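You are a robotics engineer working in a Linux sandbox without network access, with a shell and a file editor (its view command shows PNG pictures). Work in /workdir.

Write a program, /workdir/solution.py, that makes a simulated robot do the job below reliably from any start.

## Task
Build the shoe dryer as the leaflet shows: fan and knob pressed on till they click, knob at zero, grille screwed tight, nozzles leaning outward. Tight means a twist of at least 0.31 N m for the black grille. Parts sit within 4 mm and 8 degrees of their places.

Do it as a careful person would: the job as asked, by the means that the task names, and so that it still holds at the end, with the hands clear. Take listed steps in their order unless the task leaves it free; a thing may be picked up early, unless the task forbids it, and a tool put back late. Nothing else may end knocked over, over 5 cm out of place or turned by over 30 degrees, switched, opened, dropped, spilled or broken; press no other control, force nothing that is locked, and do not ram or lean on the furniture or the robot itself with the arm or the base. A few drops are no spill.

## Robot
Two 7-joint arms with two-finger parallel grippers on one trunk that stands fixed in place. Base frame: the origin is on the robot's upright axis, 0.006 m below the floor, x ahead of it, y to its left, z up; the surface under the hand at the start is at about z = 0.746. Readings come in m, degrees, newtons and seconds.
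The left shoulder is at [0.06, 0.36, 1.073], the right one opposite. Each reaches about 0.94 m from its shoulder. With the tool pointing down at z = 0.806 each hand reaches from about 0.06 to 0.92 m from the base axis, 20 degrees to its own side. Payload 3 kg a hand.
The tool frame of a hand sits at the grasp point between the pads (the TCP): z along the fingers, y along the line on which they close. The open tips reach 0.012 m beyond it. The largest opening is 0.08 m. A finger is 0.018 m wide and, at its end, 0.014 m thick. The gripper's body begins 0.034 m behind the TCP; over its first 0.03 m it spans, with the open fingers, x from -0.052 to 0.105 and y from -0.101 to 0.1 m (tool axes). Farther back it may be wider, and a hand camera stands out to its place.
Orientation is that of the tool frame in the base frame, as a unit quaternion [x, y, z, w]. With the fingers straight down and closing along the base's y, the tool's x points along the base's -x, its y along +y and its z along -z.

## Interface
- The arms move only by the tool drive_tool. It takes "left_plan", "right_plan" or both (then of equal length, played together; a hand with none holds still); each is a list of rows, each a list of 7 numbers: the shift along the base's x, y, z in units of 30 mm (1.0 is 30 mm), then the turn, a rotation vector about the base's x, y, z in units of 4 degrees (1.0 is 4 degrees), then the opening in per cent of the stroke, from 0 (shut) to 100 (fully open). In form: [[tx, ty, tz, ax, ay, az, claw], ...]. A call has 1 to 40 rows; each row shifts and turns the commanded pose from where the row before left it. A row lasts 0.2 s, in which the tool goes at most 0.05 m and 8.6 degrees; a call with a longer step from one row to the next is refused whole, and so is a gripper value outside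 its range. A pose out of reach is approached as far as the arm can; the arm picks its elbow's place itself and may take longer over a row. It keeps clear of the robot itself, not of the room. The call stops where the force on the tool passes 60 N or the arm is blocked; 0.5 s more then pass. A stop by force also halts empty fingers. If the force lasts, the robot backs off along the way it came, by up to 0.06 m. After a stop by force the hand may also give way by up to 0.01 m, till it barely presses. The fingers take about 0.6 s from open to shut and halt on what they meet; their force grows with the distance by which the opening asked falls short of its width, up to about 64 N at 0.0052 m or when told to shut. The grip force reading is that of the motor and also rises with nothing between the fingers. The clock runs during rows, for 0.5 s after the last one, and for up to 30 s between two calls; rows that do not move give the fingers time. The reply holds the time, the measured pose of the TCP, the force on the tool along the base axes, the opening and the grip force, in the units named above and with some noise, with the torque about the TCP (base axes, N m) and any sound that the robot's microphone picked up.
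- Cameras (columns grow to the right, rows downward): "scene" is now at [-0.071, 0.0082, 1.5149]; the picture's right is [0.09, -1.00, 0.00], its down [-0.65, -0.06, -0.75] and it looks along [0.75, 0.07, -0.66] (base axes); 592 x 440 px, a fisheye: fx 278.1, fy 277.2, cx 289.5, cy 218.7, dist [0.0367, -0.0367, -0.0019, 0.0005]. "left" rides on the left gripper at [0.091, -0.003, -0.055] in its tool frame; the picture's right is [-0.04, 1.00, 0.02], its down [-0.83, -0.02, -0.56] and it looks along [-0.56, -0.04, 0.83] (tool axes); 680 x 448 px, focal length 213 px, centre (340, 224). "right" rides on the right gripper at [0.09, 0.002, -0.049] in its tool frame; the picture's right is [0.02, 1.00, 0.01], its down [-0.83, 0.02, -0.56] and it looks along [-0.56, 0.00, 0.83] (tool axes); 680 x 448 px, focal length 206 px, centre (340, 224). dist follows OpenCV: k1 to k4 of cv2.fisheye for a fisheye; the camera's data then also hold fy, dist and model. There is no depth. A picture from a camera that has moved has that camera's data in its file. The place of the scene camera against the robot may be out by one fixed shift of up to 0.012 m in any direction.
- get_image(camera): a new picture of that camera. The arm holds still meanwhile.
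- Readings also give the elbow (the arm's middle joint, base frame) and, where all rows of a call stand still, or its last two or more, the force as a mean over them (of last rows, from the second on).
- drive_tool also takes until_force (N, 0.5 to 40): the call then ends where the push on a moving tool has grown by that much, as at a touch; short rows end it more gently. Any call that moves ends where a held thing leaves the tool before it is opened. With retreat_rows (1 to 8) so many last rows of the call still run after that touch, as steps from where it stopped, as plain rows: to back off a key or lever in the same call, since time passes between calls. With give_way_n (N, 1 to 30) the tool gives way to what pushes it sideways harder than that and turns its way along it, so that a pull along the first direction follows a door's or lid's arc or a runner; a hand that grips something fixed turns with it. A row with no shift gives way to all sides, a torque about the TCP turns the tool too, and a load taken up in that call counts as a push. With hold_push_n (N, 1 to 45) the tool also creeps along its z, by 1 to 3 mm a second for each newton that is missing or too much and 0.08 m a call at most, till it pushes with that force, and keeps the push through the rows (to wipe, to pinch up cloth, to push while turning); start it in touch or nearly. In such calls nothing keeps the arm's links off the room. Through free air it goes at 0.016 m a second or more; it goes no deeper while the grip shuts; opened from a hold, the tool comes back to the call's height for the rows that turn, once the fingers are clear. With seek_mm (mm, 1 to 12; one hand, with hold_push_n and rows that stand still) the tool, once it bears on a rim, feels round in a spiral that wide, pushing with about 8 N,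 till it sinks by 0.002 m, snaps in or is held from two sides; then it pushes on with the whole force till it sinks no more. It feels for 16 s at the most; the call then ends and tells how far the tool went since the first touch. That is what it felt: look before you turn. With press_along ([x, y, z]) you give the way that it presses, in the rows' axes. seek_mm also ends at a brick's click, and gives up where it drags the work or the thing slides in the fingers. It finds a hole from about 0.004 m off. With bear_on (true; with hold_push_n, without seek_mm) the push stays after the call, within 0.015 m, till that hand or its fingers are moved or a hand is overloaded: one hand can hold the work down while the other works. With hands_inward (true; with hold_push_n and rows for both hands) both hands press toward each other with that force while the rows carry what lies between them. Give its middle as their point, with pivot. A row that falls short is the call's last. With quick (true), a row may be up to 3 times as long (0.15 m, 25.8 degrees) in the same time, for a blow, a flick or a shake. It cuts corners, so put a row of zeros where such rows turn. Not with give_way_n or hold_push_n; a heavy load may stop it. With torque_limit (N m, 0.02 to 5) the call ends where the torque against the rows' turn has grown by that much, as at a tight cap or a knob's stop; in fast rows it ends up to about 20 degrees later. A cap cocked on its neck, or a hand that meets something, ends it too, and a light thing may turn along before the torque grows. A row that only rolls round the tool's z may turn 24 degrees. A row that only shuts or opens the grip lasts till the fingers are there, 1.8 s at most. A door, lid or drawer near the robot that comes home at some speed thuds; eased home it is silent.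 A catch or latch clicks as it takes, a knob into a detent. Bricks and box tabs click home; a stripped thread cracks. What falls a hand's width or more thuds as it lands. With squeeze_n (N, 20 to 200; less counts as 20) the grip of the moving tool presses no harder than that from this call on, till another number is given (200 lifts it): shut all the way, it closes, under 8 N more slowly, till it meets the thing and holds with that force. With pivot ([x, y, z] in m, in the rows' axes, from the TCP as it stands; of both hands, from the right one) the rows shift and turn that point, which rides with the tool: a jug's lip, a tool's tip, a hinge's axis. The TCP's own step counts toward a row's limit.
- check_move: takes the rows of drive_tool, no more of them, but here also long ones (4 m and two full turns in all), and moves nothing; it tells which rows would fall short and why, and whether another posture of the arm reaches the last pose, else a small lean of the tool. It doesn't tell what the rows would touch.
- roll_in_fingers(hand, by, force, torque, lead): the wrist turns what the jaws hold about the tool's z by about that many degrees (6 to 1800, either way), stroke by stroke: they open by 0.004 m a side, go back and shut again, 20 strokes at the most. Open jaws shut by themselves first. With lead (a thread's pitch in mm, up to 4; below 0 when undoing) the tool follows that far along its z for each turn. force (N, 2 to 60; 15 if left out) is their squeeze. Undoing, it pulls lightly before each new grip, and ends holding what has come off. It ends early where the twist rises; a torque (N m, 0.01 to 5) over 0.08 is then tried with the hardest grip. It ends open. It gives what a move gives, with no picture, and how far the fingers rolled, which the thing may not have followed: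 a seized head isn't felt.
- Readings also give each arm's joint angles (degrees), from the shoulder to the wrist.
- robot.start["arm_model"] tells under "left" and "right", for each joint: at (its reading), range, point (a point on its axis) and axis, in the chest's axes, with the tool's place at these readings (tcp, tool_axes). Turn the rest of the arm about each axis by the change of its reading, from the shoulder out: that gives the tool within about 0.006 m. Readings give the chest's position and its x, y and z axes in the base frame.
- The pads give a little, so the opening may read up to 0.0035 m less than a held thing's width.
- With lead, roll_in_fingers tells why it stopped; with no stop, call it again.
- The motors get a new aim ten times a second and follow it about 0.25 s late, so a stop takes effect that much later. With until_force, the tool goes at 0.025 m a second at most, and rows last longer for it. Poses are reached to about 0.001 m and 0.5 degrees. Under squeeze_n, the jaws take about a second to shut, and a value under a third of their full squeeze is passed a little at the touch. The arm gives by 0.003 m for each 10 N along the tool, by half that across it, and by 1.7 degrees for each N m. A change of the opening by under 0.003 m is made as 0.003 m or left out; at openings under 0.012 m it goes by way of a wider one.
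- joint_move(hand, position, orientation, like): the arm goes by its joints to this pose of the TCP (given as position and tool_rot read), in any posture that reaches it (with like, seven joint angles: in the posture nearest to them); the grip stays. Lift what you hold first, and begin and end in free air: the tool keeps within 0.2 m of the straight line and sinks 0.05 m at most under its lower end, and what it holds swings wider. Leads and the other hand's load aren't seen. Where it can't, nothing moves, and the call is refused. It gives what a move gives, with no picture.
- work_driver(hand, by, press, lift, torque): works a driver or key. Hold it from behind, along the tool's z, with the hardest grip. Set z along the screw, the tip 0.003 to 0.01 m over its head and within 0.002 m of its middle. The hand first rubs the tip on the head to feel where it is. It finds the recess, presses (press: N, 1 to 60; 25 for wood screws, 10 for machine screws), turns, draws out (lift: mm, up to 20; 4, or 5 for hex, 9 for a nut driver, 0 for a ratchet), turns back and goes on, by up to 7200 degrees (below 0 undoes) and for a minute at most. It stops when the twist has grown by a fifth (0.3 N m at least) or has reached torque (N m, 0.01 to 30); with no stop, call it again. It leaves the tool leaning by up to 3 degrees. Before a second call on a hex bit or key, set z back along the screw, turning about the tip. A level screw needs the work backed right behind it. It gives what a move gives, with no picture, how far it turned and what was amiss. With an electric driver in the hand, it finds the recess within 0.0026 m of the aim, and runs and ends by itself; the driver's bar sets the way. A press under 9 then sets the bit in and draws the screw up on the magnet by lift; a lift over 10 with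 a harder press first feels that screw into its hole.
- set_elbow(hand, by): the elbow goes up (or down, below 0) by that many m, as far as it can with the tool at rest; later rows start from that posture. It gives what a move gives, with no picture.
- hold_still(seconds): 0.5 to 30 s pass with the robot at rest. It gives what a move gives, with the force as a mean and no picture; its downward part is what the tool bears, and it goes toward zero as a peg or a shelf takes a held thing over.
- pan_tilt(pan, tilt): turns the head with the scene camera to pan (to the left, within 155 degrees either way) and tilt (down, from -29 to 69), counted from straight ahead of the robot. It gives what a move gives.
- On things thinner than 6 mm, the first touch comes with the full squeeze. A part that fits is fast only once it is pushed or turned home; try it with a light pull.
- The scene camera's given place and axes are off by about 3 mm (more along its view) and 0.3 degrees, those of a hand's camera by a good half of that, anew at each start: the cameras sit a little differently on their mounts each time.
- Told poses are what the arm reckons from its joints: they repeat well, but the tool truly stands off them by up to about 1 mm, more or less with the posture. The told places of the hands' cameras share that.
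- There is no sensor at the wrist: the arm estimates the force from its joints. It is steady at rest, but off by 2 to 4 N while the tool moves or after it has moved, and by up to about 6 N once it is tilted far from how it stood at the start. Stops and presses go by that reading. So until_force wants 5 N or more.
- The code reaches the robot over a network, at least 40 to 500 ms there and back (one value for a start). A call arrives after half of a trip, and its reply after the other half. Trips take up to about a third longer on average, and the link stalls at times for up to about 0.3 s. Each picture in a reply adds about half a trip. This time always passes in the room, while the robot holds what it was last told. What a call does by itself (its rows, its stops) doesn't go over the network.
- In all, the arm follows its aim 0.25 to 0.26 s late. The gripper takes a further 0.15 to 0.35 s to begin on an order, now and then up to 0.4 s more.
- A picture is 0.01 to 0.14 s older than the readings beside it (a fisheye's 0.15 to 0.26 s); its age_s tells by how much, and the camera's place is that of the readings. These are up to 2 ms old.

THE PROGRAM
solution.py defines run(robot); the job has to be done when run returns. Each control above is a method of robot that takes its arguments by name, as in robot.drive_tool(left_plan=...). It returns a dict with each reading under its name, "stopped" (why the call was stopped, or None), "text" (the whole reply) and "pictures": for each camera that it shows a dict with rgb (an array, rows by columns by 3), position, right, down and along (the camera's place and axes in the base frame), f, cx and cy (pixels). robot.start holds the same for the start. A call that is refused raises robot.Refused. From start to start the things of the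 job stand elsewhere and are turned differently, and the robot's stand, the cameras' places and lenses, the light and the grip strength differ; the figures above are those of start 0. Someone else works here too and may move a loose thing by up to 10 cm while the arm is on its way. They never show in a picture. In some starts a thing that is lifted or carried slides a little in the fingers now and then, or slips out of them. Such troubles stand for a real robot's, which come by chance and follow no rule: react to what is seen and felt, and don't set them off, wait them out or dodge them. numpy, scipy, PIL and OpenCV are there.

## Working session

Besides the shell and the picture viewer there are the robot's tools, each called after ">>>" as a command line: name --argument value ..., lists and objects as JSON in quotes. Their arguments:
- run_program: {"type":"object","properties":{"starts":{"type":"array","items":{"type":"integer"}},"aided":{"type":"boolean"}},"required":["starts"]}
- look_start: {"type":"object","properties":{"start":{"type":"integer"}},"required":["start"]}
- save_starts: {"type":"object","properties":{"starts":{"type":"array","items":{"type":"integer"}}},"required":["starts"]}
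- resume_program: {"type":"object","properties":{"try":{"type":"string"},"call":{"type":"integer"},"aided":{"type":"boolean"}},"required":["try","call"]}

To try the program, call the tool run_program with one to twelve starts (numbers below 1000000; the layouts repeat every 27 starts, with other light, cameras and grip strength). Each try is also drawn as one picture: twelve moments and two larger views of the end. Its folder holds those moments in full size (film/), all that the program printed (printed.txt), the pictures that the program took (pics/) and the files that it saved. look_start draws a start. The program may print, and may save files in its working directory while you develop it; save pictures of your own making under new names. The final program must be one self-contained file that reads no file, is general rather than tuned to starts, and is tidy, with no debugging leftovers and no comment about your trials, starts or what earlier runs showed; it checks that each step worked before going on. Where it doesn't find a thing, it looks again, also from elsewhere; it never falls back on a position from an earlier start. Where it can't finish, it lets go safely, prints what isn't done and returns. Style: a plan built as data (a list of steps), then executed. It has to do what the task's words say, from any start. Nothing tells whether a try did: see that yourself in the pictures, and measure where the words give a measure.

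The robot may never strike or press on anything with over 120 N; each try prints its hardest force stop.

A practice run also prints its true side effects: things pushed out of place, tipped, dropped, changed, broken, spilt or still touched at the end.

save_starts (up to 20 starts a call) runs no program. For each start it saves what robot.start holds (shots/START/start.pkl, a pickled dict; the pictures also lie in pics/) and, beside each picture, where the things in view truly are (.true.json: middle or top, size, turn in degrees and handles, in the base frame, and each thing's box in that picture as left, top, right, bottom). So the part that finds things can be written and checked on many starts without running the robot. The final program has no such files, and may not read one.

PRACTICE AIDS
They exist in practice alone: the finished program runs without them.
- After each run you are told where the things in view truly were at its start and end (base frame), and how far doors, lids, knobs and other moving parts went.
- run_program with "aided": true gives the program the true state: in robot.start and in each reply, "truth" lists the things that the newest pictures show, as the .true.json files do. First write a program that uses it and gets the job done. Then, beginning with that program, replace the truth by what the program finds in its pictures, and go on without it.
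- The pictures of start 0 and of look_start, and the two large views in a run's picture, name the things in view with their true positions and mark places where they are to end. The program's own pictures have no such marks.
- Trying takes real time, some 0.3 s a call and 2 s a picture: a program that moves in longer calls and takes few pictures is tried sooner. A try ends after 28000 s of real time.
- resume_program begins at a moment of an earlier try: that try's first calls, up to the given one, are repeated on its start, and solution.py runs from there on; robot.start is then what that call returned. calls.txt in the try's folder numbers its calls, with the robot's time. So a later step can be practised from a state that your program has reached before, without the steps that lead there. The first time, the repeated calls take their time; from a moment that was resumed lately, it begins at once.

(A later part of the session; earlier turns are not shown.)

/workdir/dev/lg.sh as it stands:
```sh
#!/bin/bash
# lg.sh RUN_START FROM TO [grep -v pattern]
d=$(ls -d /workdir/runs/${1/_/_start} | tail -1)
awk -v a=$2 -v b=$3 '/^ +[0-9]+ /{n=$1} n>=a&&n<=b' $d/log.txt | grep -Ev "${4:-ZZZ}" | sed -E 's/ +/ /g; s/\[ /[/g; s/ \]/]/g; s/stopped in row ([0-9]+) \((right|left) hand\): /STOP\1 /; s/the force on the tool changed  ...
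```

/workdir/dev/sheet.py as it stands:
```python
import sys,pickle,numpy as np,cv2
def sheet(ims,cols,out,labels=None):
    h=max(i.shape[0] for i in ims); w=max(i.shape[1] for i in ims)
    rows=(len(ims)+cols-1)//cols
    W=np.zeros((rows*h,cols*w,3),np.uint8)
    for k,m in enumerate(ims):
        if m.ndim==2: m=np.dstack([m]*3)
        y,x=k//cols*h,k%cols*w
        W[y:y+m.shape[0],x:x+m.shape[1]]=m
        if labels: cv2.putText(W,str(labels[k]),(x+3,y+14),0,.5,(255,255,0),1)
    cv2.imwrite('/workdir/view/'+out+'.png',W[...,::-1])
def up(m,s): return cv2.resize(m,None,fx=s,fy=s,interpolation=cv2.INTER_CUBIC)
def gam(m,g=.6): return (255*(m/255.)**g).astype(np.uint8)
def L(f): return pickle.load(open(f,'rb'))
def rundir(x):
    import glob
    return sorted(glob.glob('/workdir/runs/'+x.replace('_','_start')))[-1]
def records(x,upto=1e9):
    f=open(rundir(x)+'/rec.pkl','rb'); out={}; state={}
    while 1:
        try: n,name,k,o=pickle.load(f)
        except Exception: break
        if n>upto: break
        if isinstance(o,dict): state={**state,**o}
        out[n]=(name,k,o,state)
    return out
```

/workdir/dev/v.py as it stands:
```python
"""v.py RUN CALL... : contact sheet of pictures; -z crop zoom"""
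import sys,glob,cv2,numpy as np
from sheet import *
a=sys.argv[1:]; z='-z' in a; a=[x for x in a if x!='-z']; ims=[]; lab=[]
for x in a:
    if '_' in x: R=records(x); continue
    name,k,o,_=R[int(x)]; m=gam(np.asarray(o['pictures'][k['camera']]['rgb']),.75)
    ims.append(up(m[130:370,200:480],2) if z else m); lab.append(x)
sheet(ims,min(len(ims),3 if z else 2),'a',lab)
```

```bash
cd /workdir/dev; W=170 ./lg.sh 064_155 835 900 | head -120
```

```text
 835 t1151 L goes_in/lower/drive 7 [-0.1 -0.1 -31.8] until_force=6 -> [628.8 -19.7 944.1] F [-1.2 -0.3 1.9] Tz -0.08 w45.8 E39 STOP7 force
 short 7.0
 836 img left insert/goes_in/look
 held nozzle 0.72 0.45 [-0. 0.2 0. -0. 0. -0.1] 
 837 t1152 L release/lift_off/grip 1 [0. 0. 0.] -> [628.8 -19.7 944.1] F [-1.1 -0.4 1.4] Tz -0.07 w55.7 E39
 838 t1154 L lift_off/back_out/drive 6 [-0.3 0. 62.8] -> [628.1 -20. 1007.5] F [-1.3 -1.1 0.2] Tz -0.17 w55.7 E35
 839 img left gauge/watch/look
 follow base 0.48 [0.1 -0.3 -0. -0. 0. -0.1] 
 follow nozzle 0.77 [0.1 -0. 0.2 0.2 0.3 0.4] 
 gauge 0.2
== STEP second low nozzle 0 call 839 t 1154.0 cpu 182
 ROUTE nozzle [410.8 93.4 793.7] pick right g351 lean4 insert right g351 lean60
 840 t1165 L fly/travel/drive 5 [-21.4 142.4 81.4] -> [606.4 123.1 1088.2] F [-1.2 -2.6 0.6] Tz -0.08 w55.7 E12
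 841 t1167 L fly/travel/drive 5 [-74.8 135.6 39.1] -> [531.8 258.7 1127.3] F [-0.9 -2. 0.2] Tz -0.08 w55.7 E13
 842 t1169 L fly/travel/drive 4 [-94.8 88.5 -0.] -> [437.5 346.4 1127.6] F [-1. -1.6 0.8] Tz -0.25 w55.7 E15
 843 t1170 L fly/travel/drive 3 [-97.3 52.3 -32.4] -> [340.7 398.3 1094.3] F [-0.5 -1.3 1.6] Tz -0.06 w55.7 E3
 844 t1172 L approach/park/straighten joint 1 [0 0 0] hand=left position=[0.34, 0.3992122664871532, 1.09] orientation=[0.0, 1.0, 0.0, 6.123233995736766e-17] like=[7.97207
 845 t1174 R approach/travel/drive 4 [87.1 108.5 -7.1] -> [427. -201.3 1082.8] F [-1.2 0.2 -0.7] Tz 0.15 w53.8 E24
 846 t1176 R approach/travel/drive 5 [46.9 162.5 -73.2] -> [474.3 -39.5 1010.8] F [-0.3 0.8 -1.] Tz 0.19 w53.8 E3
 847 t1178 R approach/travel/drive 6 [-32.4 154.5 -127.8] -> [441.5 114.7 882.6] F [-0.5 -0.7 0.2] Tz 0.01 w53.8 E45
 848 t1179 R travel/reach/drive 1 [-0.1 0.2 -11.9] -> [441.3 115.4 870.9] F [-0.9 -1.1 -0.6] Tz 0.09 w53.8 E47
 849 img right approach/watch/look
 follow nozzle 0.33 [3.3 6.5 0.2 0. -0.1 -4.] 
 850 t1180 R approach/reach/drive 1 [3.7 6.2 -17.] -> [445.3 122.2 853.4] F [-0.7 0.3 -2.1] Tz 0.14 w53.8 E47
 851 t1184 R approach/lower/drive 16 [0.3 -4.6 -77.7] until_force=6 -> [445.5 117.2 774.7] F [-0.9 0.1 0.1] Tz 0.25 w53.8 E50
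 short -1.1
 852 img right approach/watch/look
 follow nozzle 0.31 [-1.2 -2. 0. 0. -0. -4.5] 
 853 t1185 R take_hold/reach/drive 1 [-1.2 -1.2 0.3] -> [444.4 116.4 774.8] F [-0.1 -0.1 -1.] Tz 0.09 w53.8 E47
 855 t1189 R take_hold/close_on/grip 1 [0. 0. 0.] -> [444.2 116.4 774.7] F [-0.1 -0.1 -0.9] Tz 0.09 w45.3 E48
 856 img right lifts_alone/watch/look
 held nozzle 0.34 0.37 [-2. -1.6 0.8 0. -6.6 1.8] 
 857 t1190 R lifts_alone/reach/drive 3 [-0.1 0.2 16.4] -> [444. 116.5 791.5] F [-0.3 -0.9 -1.1] Tz -0.01 w45.3 E48
 859 img right lifts_alone/watch/look
 held nozzle 0.45 0.35 [0.3 -0.6 0.1 -0. -0. 1.5] 
 LOAD 0.1 stays 0.46 nozzle free foot 0.4 []
 860 t1195 R carry/travel/drive 13 [93.7 13.6 59.5] -> [537.9 130.1 851.7] F [-1. -0.8 -2.7] Tz 0.39 w45.3 E26
 861 t1198 R carry/travel/drive 12 [89. 44.6 79.6] -> [626.6 175.3 931.1] F [-1.9 -1.1 -1.6] Tz 0.44 w45.3 E4
 862 t1199 R travel/reach/drive 1 [0.1 -0.1 -5.9] -> [626.8 174.6 925.5] F [-2.1 -2.4 -0.7] Tz 0.39 w45.3 E4
 863 img right insert/watch/look
 held nozzle 0.5 0.4 [1.4 -0.5 -2.6 -0.3 -0.6 -0.3] 
 follow base 0.65 [-1.7 1.3 0.1 -0. 0. 0.1] 
 follow short duct None [0. 0. 0. 0. 0. 0.] 
 864 t1200 R insert/reach/drive 2 [-0.1 0.4 -19.3] -> [626.8 176.1 914.3] F [-1.6 -3.5 14.] Tz 0.62 w44.2 E3
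 865 t1201 R insert/reach/drive 1 [-0.1 -1. -8.5] -> [627.7 176.3 914.1] F [-1.7 -3.6 26.3] Tz 0.53 w44.2 E3
 866 t1202 R insert/reach/drive 1 [-1. -1.2 -8.3] -> [628.2 175.6 913.9] F [-0.8 -3.4 38.1] Tz 0.37 w44.2 E3
 867 img right insert/watch/look
 held nozzle 0.53 0.38 [0.4 0.2 0.1 -0.1 -0. 1.7] 
 follow base 0.64 [0.3 0.1 0.1 -0. 0. 0.] 
 follow short duct None [0. 0. 0. 0. 0. 0.] 
 868 t1203 R insert/reach/drive 1 [-1.5 0. -8.3] -> [628. 176.4 913.6] F [0.7 -4. 51.6] Tz 0.43 w44.4 E3
 869 t1204 R insert/reach/drive 1 [-1.3 -0.8 -8.] -> [629.5 176.4 911.] F [-1.6 -1.4 -1.7] Tz 0.37 w44.2 E2 stops so far: 1, the hardest at 62 N STOP1 the force on the to
!! second low nozzle: the right arm stopped: STOP1 the force on the tool passed its limit at 62 N (the readings are from after the stop); the commanded pose is now the me
== STEP second low nozzle 1 call 869 t 1203.8 cpu 192
 870 t1206 R carry/travel/drive 8 [-0. 0. 184.5] -> [629.7 176.9 1096.9] F [-1.1 -2.3 -1.7] Tz 0.45 w44.2 E6 stops so far: 1, the hardest at 62 N
 871 t1208 R carry/travel/drive 7 [25. -182.6 2.6] -> [654.3 -6.3 1099.6] F [-0.6 -1.2 -1.4] Tz 0.46 w44.2 E1 stops so far: 1, the hardest at 62 N
 872 t1210 R carry/travel/drive 6 [-67.1 -169.8 9.5] -> [586.2 -176.2 1108.1] F [0.1 -2.1 -1.9] Tz 0.42 w44.2 E1 stops so far: 1, the hardest at 62 N
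 873 t1212 R carry/travel/drive 6 [-122.6 -106.6 9.2] -> [464.7 -282.6 1117.6] F [0.7 0.1 -1.1] Tz 0.29 w44.2 E20 stops so far: 1, the hardest at 62 N
 874 t1213 R carry/travel/drive 6 [-124.5 -27.4 -24.4] -> [340.2 -309.8 1092.9] F [1. 0.4 -2.5] Tz 0.24 w44.2 E62 stops so far: 1, the hardest at 62 N
 875 t1214 R travel/reach/drive 1 [-0. -0. -3.] -> [340. -309.7 1090.8] F [0.3 0. -2.2] Tz 0.2 w44.2 E62 stops so far: 1, the hardest at 62 N
 876 t1216 L fly/travel/drive 4 [126.2 -49.9 57.4] -> [465.5 349.8 1147.5] F [-1.4 -1.2 1.3] Tz -0.09 w79.8 E39 stops so far: 1, the hardest at 62 N
 877 t1218 L fly/travel/drive 5 [138.7 -92.9 0.8] -> [604.4 256.7 1147.8] F [-1.1 -0.3 0.1] Tz -0.07 w79.8 E4 stops so far: 1, the hardest at 62 N
 878 t1220 L fly/travel/drive 5 [98.8 -117.4 -49.4] -> [702.5 139.6 1100.5] F [-1.3 -1.6 1.6] Tz -0.03 w79.8 E11 stops so far: 1, the hardest at 62 N
 879 img left look_around/look_at/look
 880 t1223 L fly/travel/drive 10 [-53.4 -33.9 -20.8] -> [649.1 106. 1079.1] F [-1.8 -1.2 1.] Tz -0.11 w79.8 E13 stops so far: 1, the hardest at 62 N
 881 img left look_around/look_at/look
 882 t1225 L fly/travel/drive 5 [18.5 -28.7 6.1] -> [667.3 76.9 1084.6] F [-2.8 0.3 -0.1] Tz -0.08 w79.8 E26 stops so far: 1, the hardest at 62 N
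 883 t1226 L fly/travel/drive 6 [13.8 -26.4 5.2] -> [681.9 50.8 1090.2] F [-1.5 -0.4 1.1] Tz -0.11 w79.8 E39 stops so far: 1, the hardest at 62 N
 884 img left look_around/look_at/look
 follow base 0.54 [1.1 -0.9 0.3 0. -0. -0.2] 
 follow fan None [0. 0. 0. 0. 0. 0.] 
 follow filter 0.75 [0.2 -0.1 0. -0.1 0. -0.1] 
 follow grille 0.36 [-0.5 0.5 -0.5 -0.4 -0.2 0.3] 
 follow knob 0.77 [-0. -0. -2.2 -0. -0.1 -0.1] 
 follow cartridge 0.87 [-0.1 -0. 0.2 0.1 -0.2 0.] 
 follow cartridge 0.9 [0. 0.1 0.7 -0.3 0.1 0.] 
 follow long duct 0.51 [-0. -0.1 -0. 0.1 -0.1 0.2] 
 follow long duct 0.5 [-0.2 0.1 -0. -0. -0.4 0.2] 
 follow nozzle 0.53 [-0.4 0.3 -0.7 1. -0.3 -0.2] 
 follow nozzle 0.52 [0.2 -0.8 -0.8 -0.2 -0.2 0.2] 
 follow short duct 0.61 [-0.2 -0. 0. 0.1 -0.5 0.7] 
 follow short duct None [0. 0. 0. 0. 0. 0.] 
 follow nozzle 0.67 [0.1 0.1 -0.4 0.3 -0.1 -0.3] 
 search nozzle None
 885 t1231 R carry/travel/drive 3 [71.6 83.5 -6.6] -> [410.7 -227.3 1084.4] F [-2. 0.2 -0.7] Tz -0.03 w44.2 E34 stops so far: 1, the hardest at 62 N
 886 t1234 R carry/travel/drive 4 [48.5 115.1 -48.5] -> [459.6 -111.7 1035.5] F [-0.1 -0.4 -2.1] Tz 0.14 w44.2 E6 stops so far: 1, the hardest at 62 N
 887 t1234 R carry/travel/drive 4 [2.5 128.1 -91.] -> [461.8 -101.3 1029.2] F [-0.3 0.8 -1.4] Tz 0.14 w44.2 E4 right hand out of reach, approached as far as the arm can: 
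!! withdrawing: the right arm stopped: out of reach
 888 t1237 L fly/travel/drive 5 [-73.3 164.5 63.6] -> [609.7 212.4 1152.] F [-1.8 -0.4 1.9] Tz -0.13 w79.8 E4 stops so far: 1, the hardest at 62 N
 889 t1238 L fly/travel/drive 5 [-137.2 129.3 2.5] -> [472.4 342.4 1155.3] F [-1.6 -0.9 0.7] Tz -0.2 w79.8 E97 stops so far: 1, the hardest at 62 N
 890 t1240 L fly/travel/raise_elbow set_e 1 [0 0 0] hand=left by=0.012590087599131492 -> [472.2 342.2 1155.2] F [-1.1 -1. 0.2] Tz -0.15 w79.8 E62 stops so far: 1, the har
 891 t1242 L fly/travel/drive 4 [-132.5 57.3 -57.9] -> [339.5 401.3 1097.7] F [-1.8 -2. 1.3] Tz -0.12 w79.8 E87 stops so far: 1, the hardest at 62 N
 892 t1245 L withdraw/park/straighten joint 1 [0 0 0] hand=left position=[0.34, 0.3992122664871532, 1.09] orientation=[0.0, 1.0, 0.0, 6.123233995736766e-17] like=[7.97207
 893 t1247 R fly/travel/drive 4 [-45.3 -116.5 54.] -> [416.5 -216.8 1083.4] F [-0.4 0.4 -1.1] Tz 0.1 w44.2 E33 stops so far: 1, the hardest at 62 N
 894 t1249 R fly/travel/drive 4 [-76.5 -92.4 7.7] -> [340.1 -309.4 1090.6] F [0. -0.4 -0.8] Tz 0.18 w44.2 E68 stops so far: 1, the hardest at 62 N
 895 t1251 R withdraw/park/straighten joint 1 [0 0 0] hand=right position=[0.34, -0.31, 1.09] orientation=[0.0, 1.0, 0.0, 6.123233995736766e-17] like=[10.124671655397805,
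 896 t1253 R carry/travel/drive 3 [71.7 83.4 -7.1] -> [411.2 -227.4 1083.2] F [0.2 1.1 -1.] Tz 0.17 w44.2 E14 stops so far: 1, the hardest at 62 N
 897 t1254 R carry/travel/drive 4 [48.3 115.1 -48.2] -> [459.7 -112. 1034.1] F [0.3 0.2 -2.7] Tz 0.23 w44.2 E9 stops so far: 1, the hardest at 62 N
 898 t1256 R carry/travel/drive 4 [2.5 128.1 -90.5] -> [462.5 16. 944.9] F [0.6 0.1 -1.2] Tz 0.17 w43.9 E20 stops so far: 1, the hardest at 62 N
 899 t1258 R carry/travel/drive 5 [-53.1 112.3 -127.3] -> [409.7 128.6 817.3] F [-0.8 -0.2 -0.4] Tz 0.15 w43.9 E48 stops so far: 1, the hardest at 62 N
 900 t1259 R travel/reach/drive 1 [-0.1 0. -13.1] -> [409.4 128.6 803.5] F [-0.3 0.1 -0.3] Tz 0.14 w43.9 E49 stops so far: 1, the hardest at 62 N
```

```bash
cd /workdir; cat src/p3.py
```

```text
# ------------------------------------------------------------------------------------------------------ the arms

SIDE = {"left": 1, "right": -1}
OTHER = {"left": "right", "right": "left"}
DOWN = turn(y=180)
UPPER_ARM, FOREARM, WRIST = (82.5, 0, 316), (-82.5, 0, 384), (-88, 0, 207)
# Joints 1, 2, 4, 5, 6 and 7, all counted right-handed; joint 3 stays at zero. The limits keep clear of singular postures.
LIMITS = {"left": np.array([(-95, -60, 36, -150, 15, -112), (95, 92, 165, 150, 165, 202)]),
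          "right": np.array([(-95, -60, 36, -150, 15, -202), (95, 92, 165, 150, 165, 112)])}
# Boxes in the tool frame: a finger from its pad outward; the body, the camera and the wrist.
FINGER = np.array([((-9, 0, -7), (9, 14, 12)), ((-10, 3, -20), (10, 20, -7)), ((-11, 9, -34), (11, 27, -18))])
BODY = np.array([((-21, -101, -60), (21, 101, -34)), ((-31, -102, -100), (31, 102, -55)),
                 ((-52, -17, -78), (-21, 17, -35)), ((21, -10, -100), (76, 10, -48)), ((76, -22, -85), (106, 22, -39)),
                 ((-46, -46, -260), (46, 46, -100))])
PLATE = np.array([((-45, 60, -180), (45, 120, 40))])  # the forearm's inner side, in the frame of joint 5


def shoulder(hand):
    return np.array([60, 360 * SIDE[hand], 1073])


def parked(hand, home):
    """Where a hand waits while the other one works on a base that stands at home."""
    return shift(340, SIDE[hand] * (310 + max(0, SIDE[hand] * home[1, 3])), 1090) @ DOWN


def links(hand, joints):
    """The frames of the elbow, the wrist and the tool."""
    q = np.moveaxis(joints, -1, 0)
    elbow = shift(*shoulder(hand)) @ turn(z=q[0]) @ turn(y=q[1]) @ shift(*UPPER_ARM)
    wrist = elbow @ turn(y=q[2]) @ shift(*FOREARM)
    return elbow, wrist, wrist @ turn(z=q[3]) @ turn(y=q[4]) @ shift(*WRIST) @ turn(z=q[5])


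def posture(hand, poses):
    """Joint angles that bring the tool to these poses, or as near as may be, and the strain: infinite out of reach."""
    upper, fore, along = norm(UPPER_ARM), norm(FOREARM), poses[..., :3, 2]
    upper_slant, fore_slant = (np.arctan2(link[0], link[2]) for link in (UPPER_ARM, FOREARM))
    low, high = LIMITS[hand]
    flange = poses[..., :3, 3] - WRIST[2] * along - shoulder(hand)
    wrist = flange * 0.87
    for _ in range(12):
        span = norm(wrist, axis=-1)
        bend = np.arccos(np.clip((span ** 2 - upper ** 2 - fore ** 2) / (2 * upper * fore), -1, 0.99))
        swing = np.arctan2(wrist[..., 1], wrist[..., 0])
        lift = np.arccos(wrist[..., 2] / span) - np.arctan2(fore * np.sin(bend), upper + fore * np.cos(bend))
        pitch = lift + bend - fore_slant
        forearm = np.stack([np.sin(pitch) * np.cos(swing), np.sin(pitch) * np.sin(swing), np.cos(pitch)], -1)
        aside = forearm - (forearm * along).sum(-1, keepdims=True) * along
        miss = flange + WRIST[0] * aside / (norm(aside, axis=-1, keepdims=True) + 1e-9) - wrist
        wrist = wrist + 0.8 * miss
    hinge = np.stack([-np.sin(swing), np.cos(swing), 0 * swing], -1)
    rest = np.stack([np.cross(hinge, forearm), hinge, forearm], -2) @ poses[..., :3, :3]
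    joints = np.degrees(np.stack([swing, lift - upper_slant, bend + upper_slant - fore_slant,
                                  np.arctan2(rest[..., 1, 2], rest[..., 0, 2]), np.arccos(np.clip(rest[..., 2, 2], -1, 1)),
                                  np.arctan2(rest[..., 2, 1], -rest[..., 2, 0])], -1))
    middle = (low + high) / 2
    joints = (joints - middle + 180) % 360 - 180 + middle
    room = np.minimum(joints - low, high - joints)
    strain = (ramp(room, 25, 0) ** 2).sum(-1) + 0.002 * abs(joints[..., 5]) + 0.003 * abs(joints[..., 3])
    return joints, np.where((room.min(-1) > 0) & (norm(miss, axis=-1) < 1), strain, np.inf)


def box_points(boxes, spacing):
    points = []
    for low, high in boxes:
        grid = lattice(*(np.linspace(a, b, int(np.ceil((b - a) / spacing)) + 1) for a, b in zip(low, high)))
        points.append(grid[((grid == low) | (grid == high)).sum(1) > 1])
    return np.concatenate(points)


FINGER_POINTS, BODY_POINTS, PLATE_POINTS = box_points(FINGER, 10), box_points(BODY, 22), box_points(PLATE, 45)


def finger_points(opening):
    one = FINGER_POINTS + np.multiply.outer(opening, (0, 0.5, 0))[..., None, :]
    return np.concatenate([one, one * (1, -1, 1)], -2)


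def plate_points(hand, joints):
    return moved(links(hand, joints)[1] @ turn(z=joints[..., 3]), PLATE_POINTS * (1, -SIDE[hand], 1))


def raised(tool, height):
    """The tool so much higher, by the way that leaves alone what is between its open pads."""
    up = (0, 0, 1) - tool[..., :3, 1] * tool[..., 2:3, 1]
    return shift(*(height * up / np.maximum(up[..., 2:], 0.5)).T) @ tool


def gaps_to_gripper(points, opening):
    """How near points in the tool frame come to the fingers and to the rest of the gripper."""
    def gap(boxes, spots):
        return np.min([np.maximum(low - spots, spots - high).max(-1).min(-1) for low, high in boxes], 0)

    folded = points.copy()
    folded[..., 1] = abs(points[..., 1]) - opening / 2
    return gap(FINGER, folded), gap(BODY, points)


class Terrain:
    """The height of the table and of the things on it, as maps widened by several margins."""
    CORNER, CELL, SIZE = np.array([0, -900]), 2, (700, 1000)

    def __init__(self, things, table, bumps=(), home=np.eye(4)):
        self.home = home
        heights = np.full(self.SIZE, table, np.float32)
        for points in [*(moved(thing.pose, thing.shape.skin) for thing in things), *bumps]:
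            np.maximum.at(heights, self.cells(points), points[:, 2])
        self.maps = {margin: cv2.dilate(heights, cv2.getStructuringElement(cv2.MORPH_ELLIPSE, (margin + 1,) * 2))
                     for margin in (2, 6, 12, 24)}
        self.maps[60] = cv2.dilate(self.maps[24], np.ones((31, 31)))

    def swept(self):
        """The terrain as it stands in the way of hands that come together from the sides."""
        other = copy(self)
        other.maps = {margin: cv2.dilate(heights, np.ones((21, 161))) for margin, heights in self.maps.items()}
        return other

    def cells(self, points):
        return tuple(np.clip(((points[..., k] - self.CORNER[k]) / self.CELL).astype(int), 0, self.SIZE[k] - 1) for k in (0, 1))

    def headroom(self, points, margin):
        return (points[..., 2] - self.maps[margin][self.cells(points)]).min(-1)

    def arm_headroom(self, hand, joints):
        axis = moved(links(hand, joints)[1], -np.linspace(0, FOREARM, 9))
        return np.minimum(self.headroom(axis, 60) - 65, self.headroom(plate_points(hand, joints), 24))

    def lowest_of_arm(self, hand, pose):
        """Where the forearm has most likely touched something, with the tool at this pose."""
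        points = plate_points(hand, posture(hand, pose)[0])[:, None]
        return points[self.headroom(points, 60).argmin()] + (0, 0, 20)

    def has_room(self, hand, joints):
        """Whether the wrist can rise past the other hand and keeps within the table's width, beyond which nothing is known."""
        _, wrist, tool = links(hand, joints)
        points = np.stack([link[..., :3, 3] for link in (wrist, tool @ shift(z=-WRIST[2]))], -2)
        apart = norm(np.maximum(points - parked(OTHER[hand], self.home)[:3, 3] - (0, 0, 70), (-np.inf, -np.inf, 0)), axis=-1)
        return ((abs(moved(inv(self.home), points)[..., 1]) < 640) & (apart > 200)).all(-1)

    def cost(self, hand, poses, openings):
        """How awkward it is for the hand to stand at these poses with open fingers; infinite where it can't."""
        joints, cost = posture(hand, poses)
        for some in np.array_split(np.flatnonzero(cost < np.inf), len(poses) // 2000 + 1):
            if len(some):
                fingers, body = (np.hstack([moved(poses[some], points), moved(raised(poses[some], 25), points[..., ::3, :])])
                                 for points in (finger_points(openings[some]), BODY_POINTS))
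                arm = self.arm_headroom(hand, joints[some])
                free = ((self.headroom(fingers, 2) > 0.5) & (self.headroom(body, 6) > 3) & (arm > 0)
                        & self.has_room(hand, joints[some]))
                tight = (1.5 * ramp(self.headroom(fingers, 6), 2, 0) + 0.5 * ramp(self.headroom(fingers, 12), 2, 0)
                         + ramp(self.headroom(body, 12), 12, 3) + 0.5 * ramp(self.headroom(body, 24), 15, 3)
                         + 2 * ramp(arm, 20, 0))
                cost[some] += np.where(free, tight + 3 * abs(poses[some, 2, 1]), np.inf)
        return cost

    def lifted(self, hand, poses, points):
        """The poses of a path, raised in one arch to carry the arm and these points of the tool frame over everything."""
        height, arm = poses[:, 2, 3], self.arm_headroom(hand, posture(hand, poses)[0])
        lack = np.maximum(25 - self.headroom(moved(poses, points), 24), 10 - arm)
        needed = cv2.dilate(height + np.maximum(lack, 0), np.ones((3, 1)))[:, 0]
        needed = np.minimum(np.maximum.accumulate(needed), np.maximum.accumulate(needed[::-1])[::-1])
        return within_reach(hand, shift(z=needed - height) @ poses)

    def path(self, hand, start, goal, points, loaded):
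        """Tool poses along which the joints go evenly. A load goes round in front of tall things, to stay low."""
        first, last = posture(hand, np.array([start, goal]))[0]
        count = int(max(abs(last - first) / (2, 2, 2, 5, 5, 8))) + 2
        poses = links(hand, np.linspace(first, last, max(count, 20 * loaded)))[2]
        poses[0], poses[-1] = start, goal
        paths = {0: self.lifted(hand, poses, points)}
        for depth in (60, 110, 160) * loaded:
            path = self.lifted(hand, shift(x=-depth * np.sin(np.linspace(0, np.pi, len(poses)))) @ poses, points)
            joints, strain = posture(hand, path[1:-1])
            if strain.max() < np.inf and self.has_room(hand, joints).all() and (inv(self.home) @ path)[:, 0, 3].min() > -200:
                paths[depth] = path
        return paths[min(paths, key=lambda depth: paths[depth][:, 2, 3].mean() + paths[depth][:, 2, 3].max() + depth / 4)]


def within_reach(hand, poses):
    """The poses, drawn in toward the shoulder where the arm is too short."""
    return links(hand, posture(hand, poses)[0])[2]


# ---------------------------------------------------------------------------------------------- grips and routes

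def pokes(part):
    """Tool poses, upright and leaning every way, in which the shut fingertips rest on top of the part."""
    skin = moved(part.pose, part.shape.skin)
    crest = skin[np.argmax(skin[:, 2] - 0.25 * norm(skin[:, :2] - part.middle[:2], axis=1))]
    about, lean = lattice(range(0, 360, 15), (-30, -15, 0, 15, 30, 45, 60)).T
    return shift(*crest) @ turn(z=about) @ turn(y=180 + lean) @ shift(9 * np.sign(lean), 0, -12)


class Grips:
    """All the ways to hold a shape: the tool's pose in the shape's frame, the width held and how poor a hold it is."""
    SLACK = 9

    def __init__(self, shape):
        found = []
        for place, width, beyond, turns, poorness in shape.kind.holds:
            for vector, tilt in product(turns, range(-170, 190, 10 if len(turns) > 2 else 5)):
                pose = shift(*np.multiply(place, shape.scale)) @ turn(*vector) @ turn(y=180 + tilt) @ shift(z=beyond - 12)
                fingers, body = gaps_to_gripper(moved(inv(pose), shape.skin[:1500]), width * shape.scale + 3)
                if fingers > -1 and body > 3:
                    lean = angle(pose[:3, 2], DOWN[:3, 2])
                    found.append((pose, width * shape.scale, poorness, (lean / 40) ** 2 + lean / 20 + max(0, pose[2, 0])))
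        self.poses, self.widths, self.poorness, self.askew = map(np.array, zip(*found))
        self.openings = self.widths + self.SLACK
        self.shape, self.clashes = shape, {}

    def costs(self, places, terrain, allowed):
        """The cost of each grip for each hand with the shape at each of these poses, where allowed(hand, tools)."""
        tools = np.asarray(places)[:, None] @ self.poses
        costs = np.full((len(places), 2, len(self.poses)), np.inf)
        for k, hand in enumerate(HANDS):
            place, grip = np.nonzero(allowed(hand, tools))
            costs[place, k, grip] = terrain.cost(hand, tools[place, grip], self.openings[grip])
        return costs

    def clash(self, taken):
        """For each grip, how much it is in the way of the other hand at the grip taken."""
        if taken not in self.clashes:
            others = inv(self.poses[taken]) @ self.poses
            tips, knuckles = gaps_to_gripper(moved(others, finger_points(self.openings)), self.openings[taken])
            bodies = np.min([knuckles, *gaps_to_gripper(moved(others, BODY_POINTS), self.openings[taken])], 0)
            self.clashes[taken] = np.where((tips > 6) & (bodies > 15), ramp(tips, 20, 6) + 2 * ramp(bodies, 45, 15), np.inf)
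        return self.clashes[taken]


def from_above(hand, tools):
    return (tools[..., 2, 2] < -0.25) & (abs(tools[..., 2, 1]) < 0.7)


def from_own_side(hand, tools):
    return (SIDE[hand] * tools[..., 1, 2] < -0.35) & (tools[..., 2, 2] < 0.1) & (tools[..., 0, 2] > -0.3)


@dataclass(frozen=True)
class Move:
    action: str        # pick, set_down, hand_over, insert, draw, drag or rake
    hand: str
    grip: int
    place: np.ndarray  # the part's pose


class Router:
    """Works back from a part's seats to the cheapest chain of moves that brings a loose part there."""

    def __init__(self, grips, action, seats, terrain):
        self.grips, self.terrain = grips, terrain
        costs = grips.costs(seats, terrain, from_above) + grips.askew + grips.poorness
        self.cost = costs.min(0)
        self.chain = {(h, g): [Move(action, HANDS[h], g, seats[s])] for (h, g), s in np.ndenumerate(costs.argmin(0))}

    def by_table(self, places, costs):
        """Yields the cost and the chain for each grip from which the part can be set down and picked anew."""
        onward = (costs + self.cost).reshape(len(places), -1).min(1)
        total = costs + onward[:, None, None] + 0.3 * self.grips.askew + 4
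        for (h, g), p in np.ndenumerate(total.argmin(0)):
            yield h, g, total[p, h, g], [Move("set_down", HANDS[h], g, places[p])]

    def by_air(self, places, costs):
        """Yields the cost and the chain for each grip from which the other hand can take the part."""
        for taker, hand in enumerate(HANDS):
            onward = costs[:, taker] + self.cost[taker]
            for taken in np.argsort(onward.min(0))[:40]:
                total = costs[:, 1 - taker] + onward[:, taken, None] + self.grips.clash(taken) + 5
                for g in np.flatnonzero(total.min(0) < np.inf):
                    p = total[:, g].argmin()
                    yield 1 - taker, g, total[p, g], [Move("hand_over", hand, taken, places[p]), *self.chain[taker, taken]]

    def extend(self, table, air):
        """Allows one more change of grip, at the given places and costs on the table and in the air."""
        for h, g, cost, chain in [*self.by_table(*table), *self.by_air(*air)]:
            if cost + self.grips.poorness[g] < self.cost[h, g]:
                self.cost[h, g], self.chain[h, g] = cost + self.grips.poorness[g], chain

    def route(self, parts, picks, on_table, in_air):
        """The part to take, of those with the costs picks, and its moves; None where there is no way."""
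        stations = None
        for limit in (6, 14, np.inf):
            total = picks + self.cost
            if total.min() < limit:
                p, h, g = np.unravel_index(total.argmin(), total.shape)
                return parts[p], [Move("pick", HANDS[h], g, parts[p].pose), *self.chain[h, g]]
            stations = stations or [(on_table, self.grips.costs(on_table, self.terrain, from_above)),
                                    (in_air, self.grips.costs(in_air, self.terrain.swept(), from_own_side))]
            self.extend(*stations)
        return None
```

```bash
cd /workdir/dev; python3 v.py 064_155 849 852 856 859 863 867; grep -n "ROUTE\|!!\|== STEP" ../runs/064_start155/log.txt | cut -c1-160
```

```text
1:== STEP fan 0 call 0 t 0 cpu 0
75:  ROUTE fan [ 633.1 -148.1  771.6] pick left g42 lean0 insert left g42 lean0
156:== STEP filter 0 call 117 t 166.2 cpu 70
157:  ROUTE filter [571.2 502.1 765.2] pick left g8 lean0 insert left g8 lean0
195:== STEP grille 0 call 142 t 195.7 cpu 72
196:  ROUTE grille [578.3 288.  770.7] pick left g29 lean56 insert left g29 lean50
279:== STEP knob 0 call 202 t 308.7 cpu 75
280:  ROUTE knob [697.5 409.4 764.4] pick left g160 lean10 insert left g160 lean10
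354:== STEP first cartridge 0 call 257 t 360.5 cpu 78
355:  ROUTE cartridge [ 602.3 -257.4  782.7] pick left g147 lean10 insert left g147 lean10
395:== STEP second cartridge 0 call 284 t 389.2 cpu 80
396:  ROUTE long duct [ 835.5 -165.5  827.8] pick right g58 lean5 set_down right g58 lean5
423:!! second cartridge: the part has left the fingers
424:== STEP second cartridge 1 call 307 t 432.2 cpu 95
446:  ROUTE short duct [ 715.9 -141.6  798.1] pick right g23 lean5 set_down right g23 lean5
477:  ROUTE cartridge [908.3 -77.  775. ] pick right g179 lean40 set_down right g179 lean40
509:  ROUTE cartridge [464.4  92.3 774.1] pick right g202 lean0 insert right g202 lean0
561:== STEP first long duct 0 call 409 t 560.6 cpu 108
562:  ROUTE long duct [ 846.9 -266.9  828.3] pick right g99 lean5 set_down right g99 lean5
592:  ROUTE long duct [467.7  89.4 819.1] pick left g19 lean0 insert left g19 lean0
635:== STEP second long duct 0 call 461 t 645.9 cpu 136
636:  ROUTE long duct [ 732.9 -183.7  772.7] pick right g1127 lean10 hand_over left g141 lean48 insert left g141 lean5
664:!! second long duct: the part has left the fingers
665:== STEP second long duct 1 call 485 t 685.9 cpu 146
684:  ROUTE long duct [ 570.8 -100.5  772.2] pick left g780 lean15 set_down left g780 lean75
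711:!! second long duct: the part has left the fingers
712:== STEP second long duct 2 call 523 t 740.0 cpu 154
731:  ROUTE long duct [ 558.5 -100.5  772. ] pick left g1378 lean9 set_down left g1378 lean75
767:  ROUTE long duct [404.1  92.  819.2] pick right g99 lean5 insert right g99 lean5
812:== STEP first high nozzle 0 call 598 t 844.5 cpu 164
813:  ROUTE nozzle [846.6 307.2 808. ] pick left g13 lean15 insert left g13 lean15
840:!! first high nozzle: the part has left the fingers
841:== STEP first high nozzle 1 call 621 t 874.8 cpu 165
865:  ROUTE nozzle [765.1 328.6 808.3] pick left g17 lean5 set_down left g17 lean5
895:  ROUTE nozzle [888.8 302.8 801.8] pick left g611 lean21 set_down left g611 lean21
930:  ROUTE nozzle [435.8 241.2 801. ] pick right g44 lean10 insert right g44 lean10
978:== STEP second high nozzle 0 call 719 t 1006.3 cpu 175
979:  ROUTE nozzle [768.  443.4 808. ] pick left g131 lean0 insert left g131 lean0
1028:== STEP first short duct 0 call 752 t 1047.2 cpu 177
1029:  ROUTE short duct [ 763.8 -271.1  798.3] pick right g22 lean0 insert right g22 lean0
1074:== STEP second short duct 0 call 784 t 1086.7 cpu 178
1075:  ROUTE short duct [433.1 -57.8 790.1] pick left g156 lean0 insert left g156 lean0
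1119:== STEP first low nozzle 0 call 815 t 1125.1 cpu 180
1120:  ROUTE nozzle [856.7 482.  808.5] pick left g17 lean5 insert left g17 lean5
1160:== STEP second low nozzle 0 call 839 t 1154.0 cpu 182
1161:  ROUTE nozzle [410.8  93.4 793.7] pick right g351 lean4 insert right g351 lean60
1202:!! second low nozzle: the right arm stopped: stopped in row 1 (right hand): the force on the tool passed its limit at 62 N (the readings are from after the
1203:== STEP second low nozzle 1 call 869 t 1203.8 cpu 192
1237:!! withdrawing: the right arm stopped: out of reach
1281:  ROUTE nozzle [404.2  92.2 797.6] pick right g351 lean4 insert right g351 lean60
1605:!! second low nozzle: the part does not go in
1606:== STEP second low nozzle 2 call 1117 t 1452.9 cpu 207
1639:  ROUTE nozzle [434.5  91.6 792.6] pick left g536 lean62 insert left g536 lean36
1660:!! second low nozzle: the part has left the fingers
1661:== STEP second low nozzle 3 call 1154 t 1505.9 cpu 211
1679:  ROUTE nozzle [424.1   0.6 766.6] pick right g219 lean44 hand_over left g46 lean88 insert left g46 lean0
1725:!! second low nozzle: the part has left the fingers
1726:== STEP second low nozzle 4 call 1208 t 1585.2 cpu 215
1742:  ROUTE nozzle [ 492.4 -120.8  766.5] pick right g219 lean42 hand_over left g48 lean95 insert left g48 lean10
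1840:!! The shoe dryer is built.
1841:!! time 1698.0 cpu 225
```

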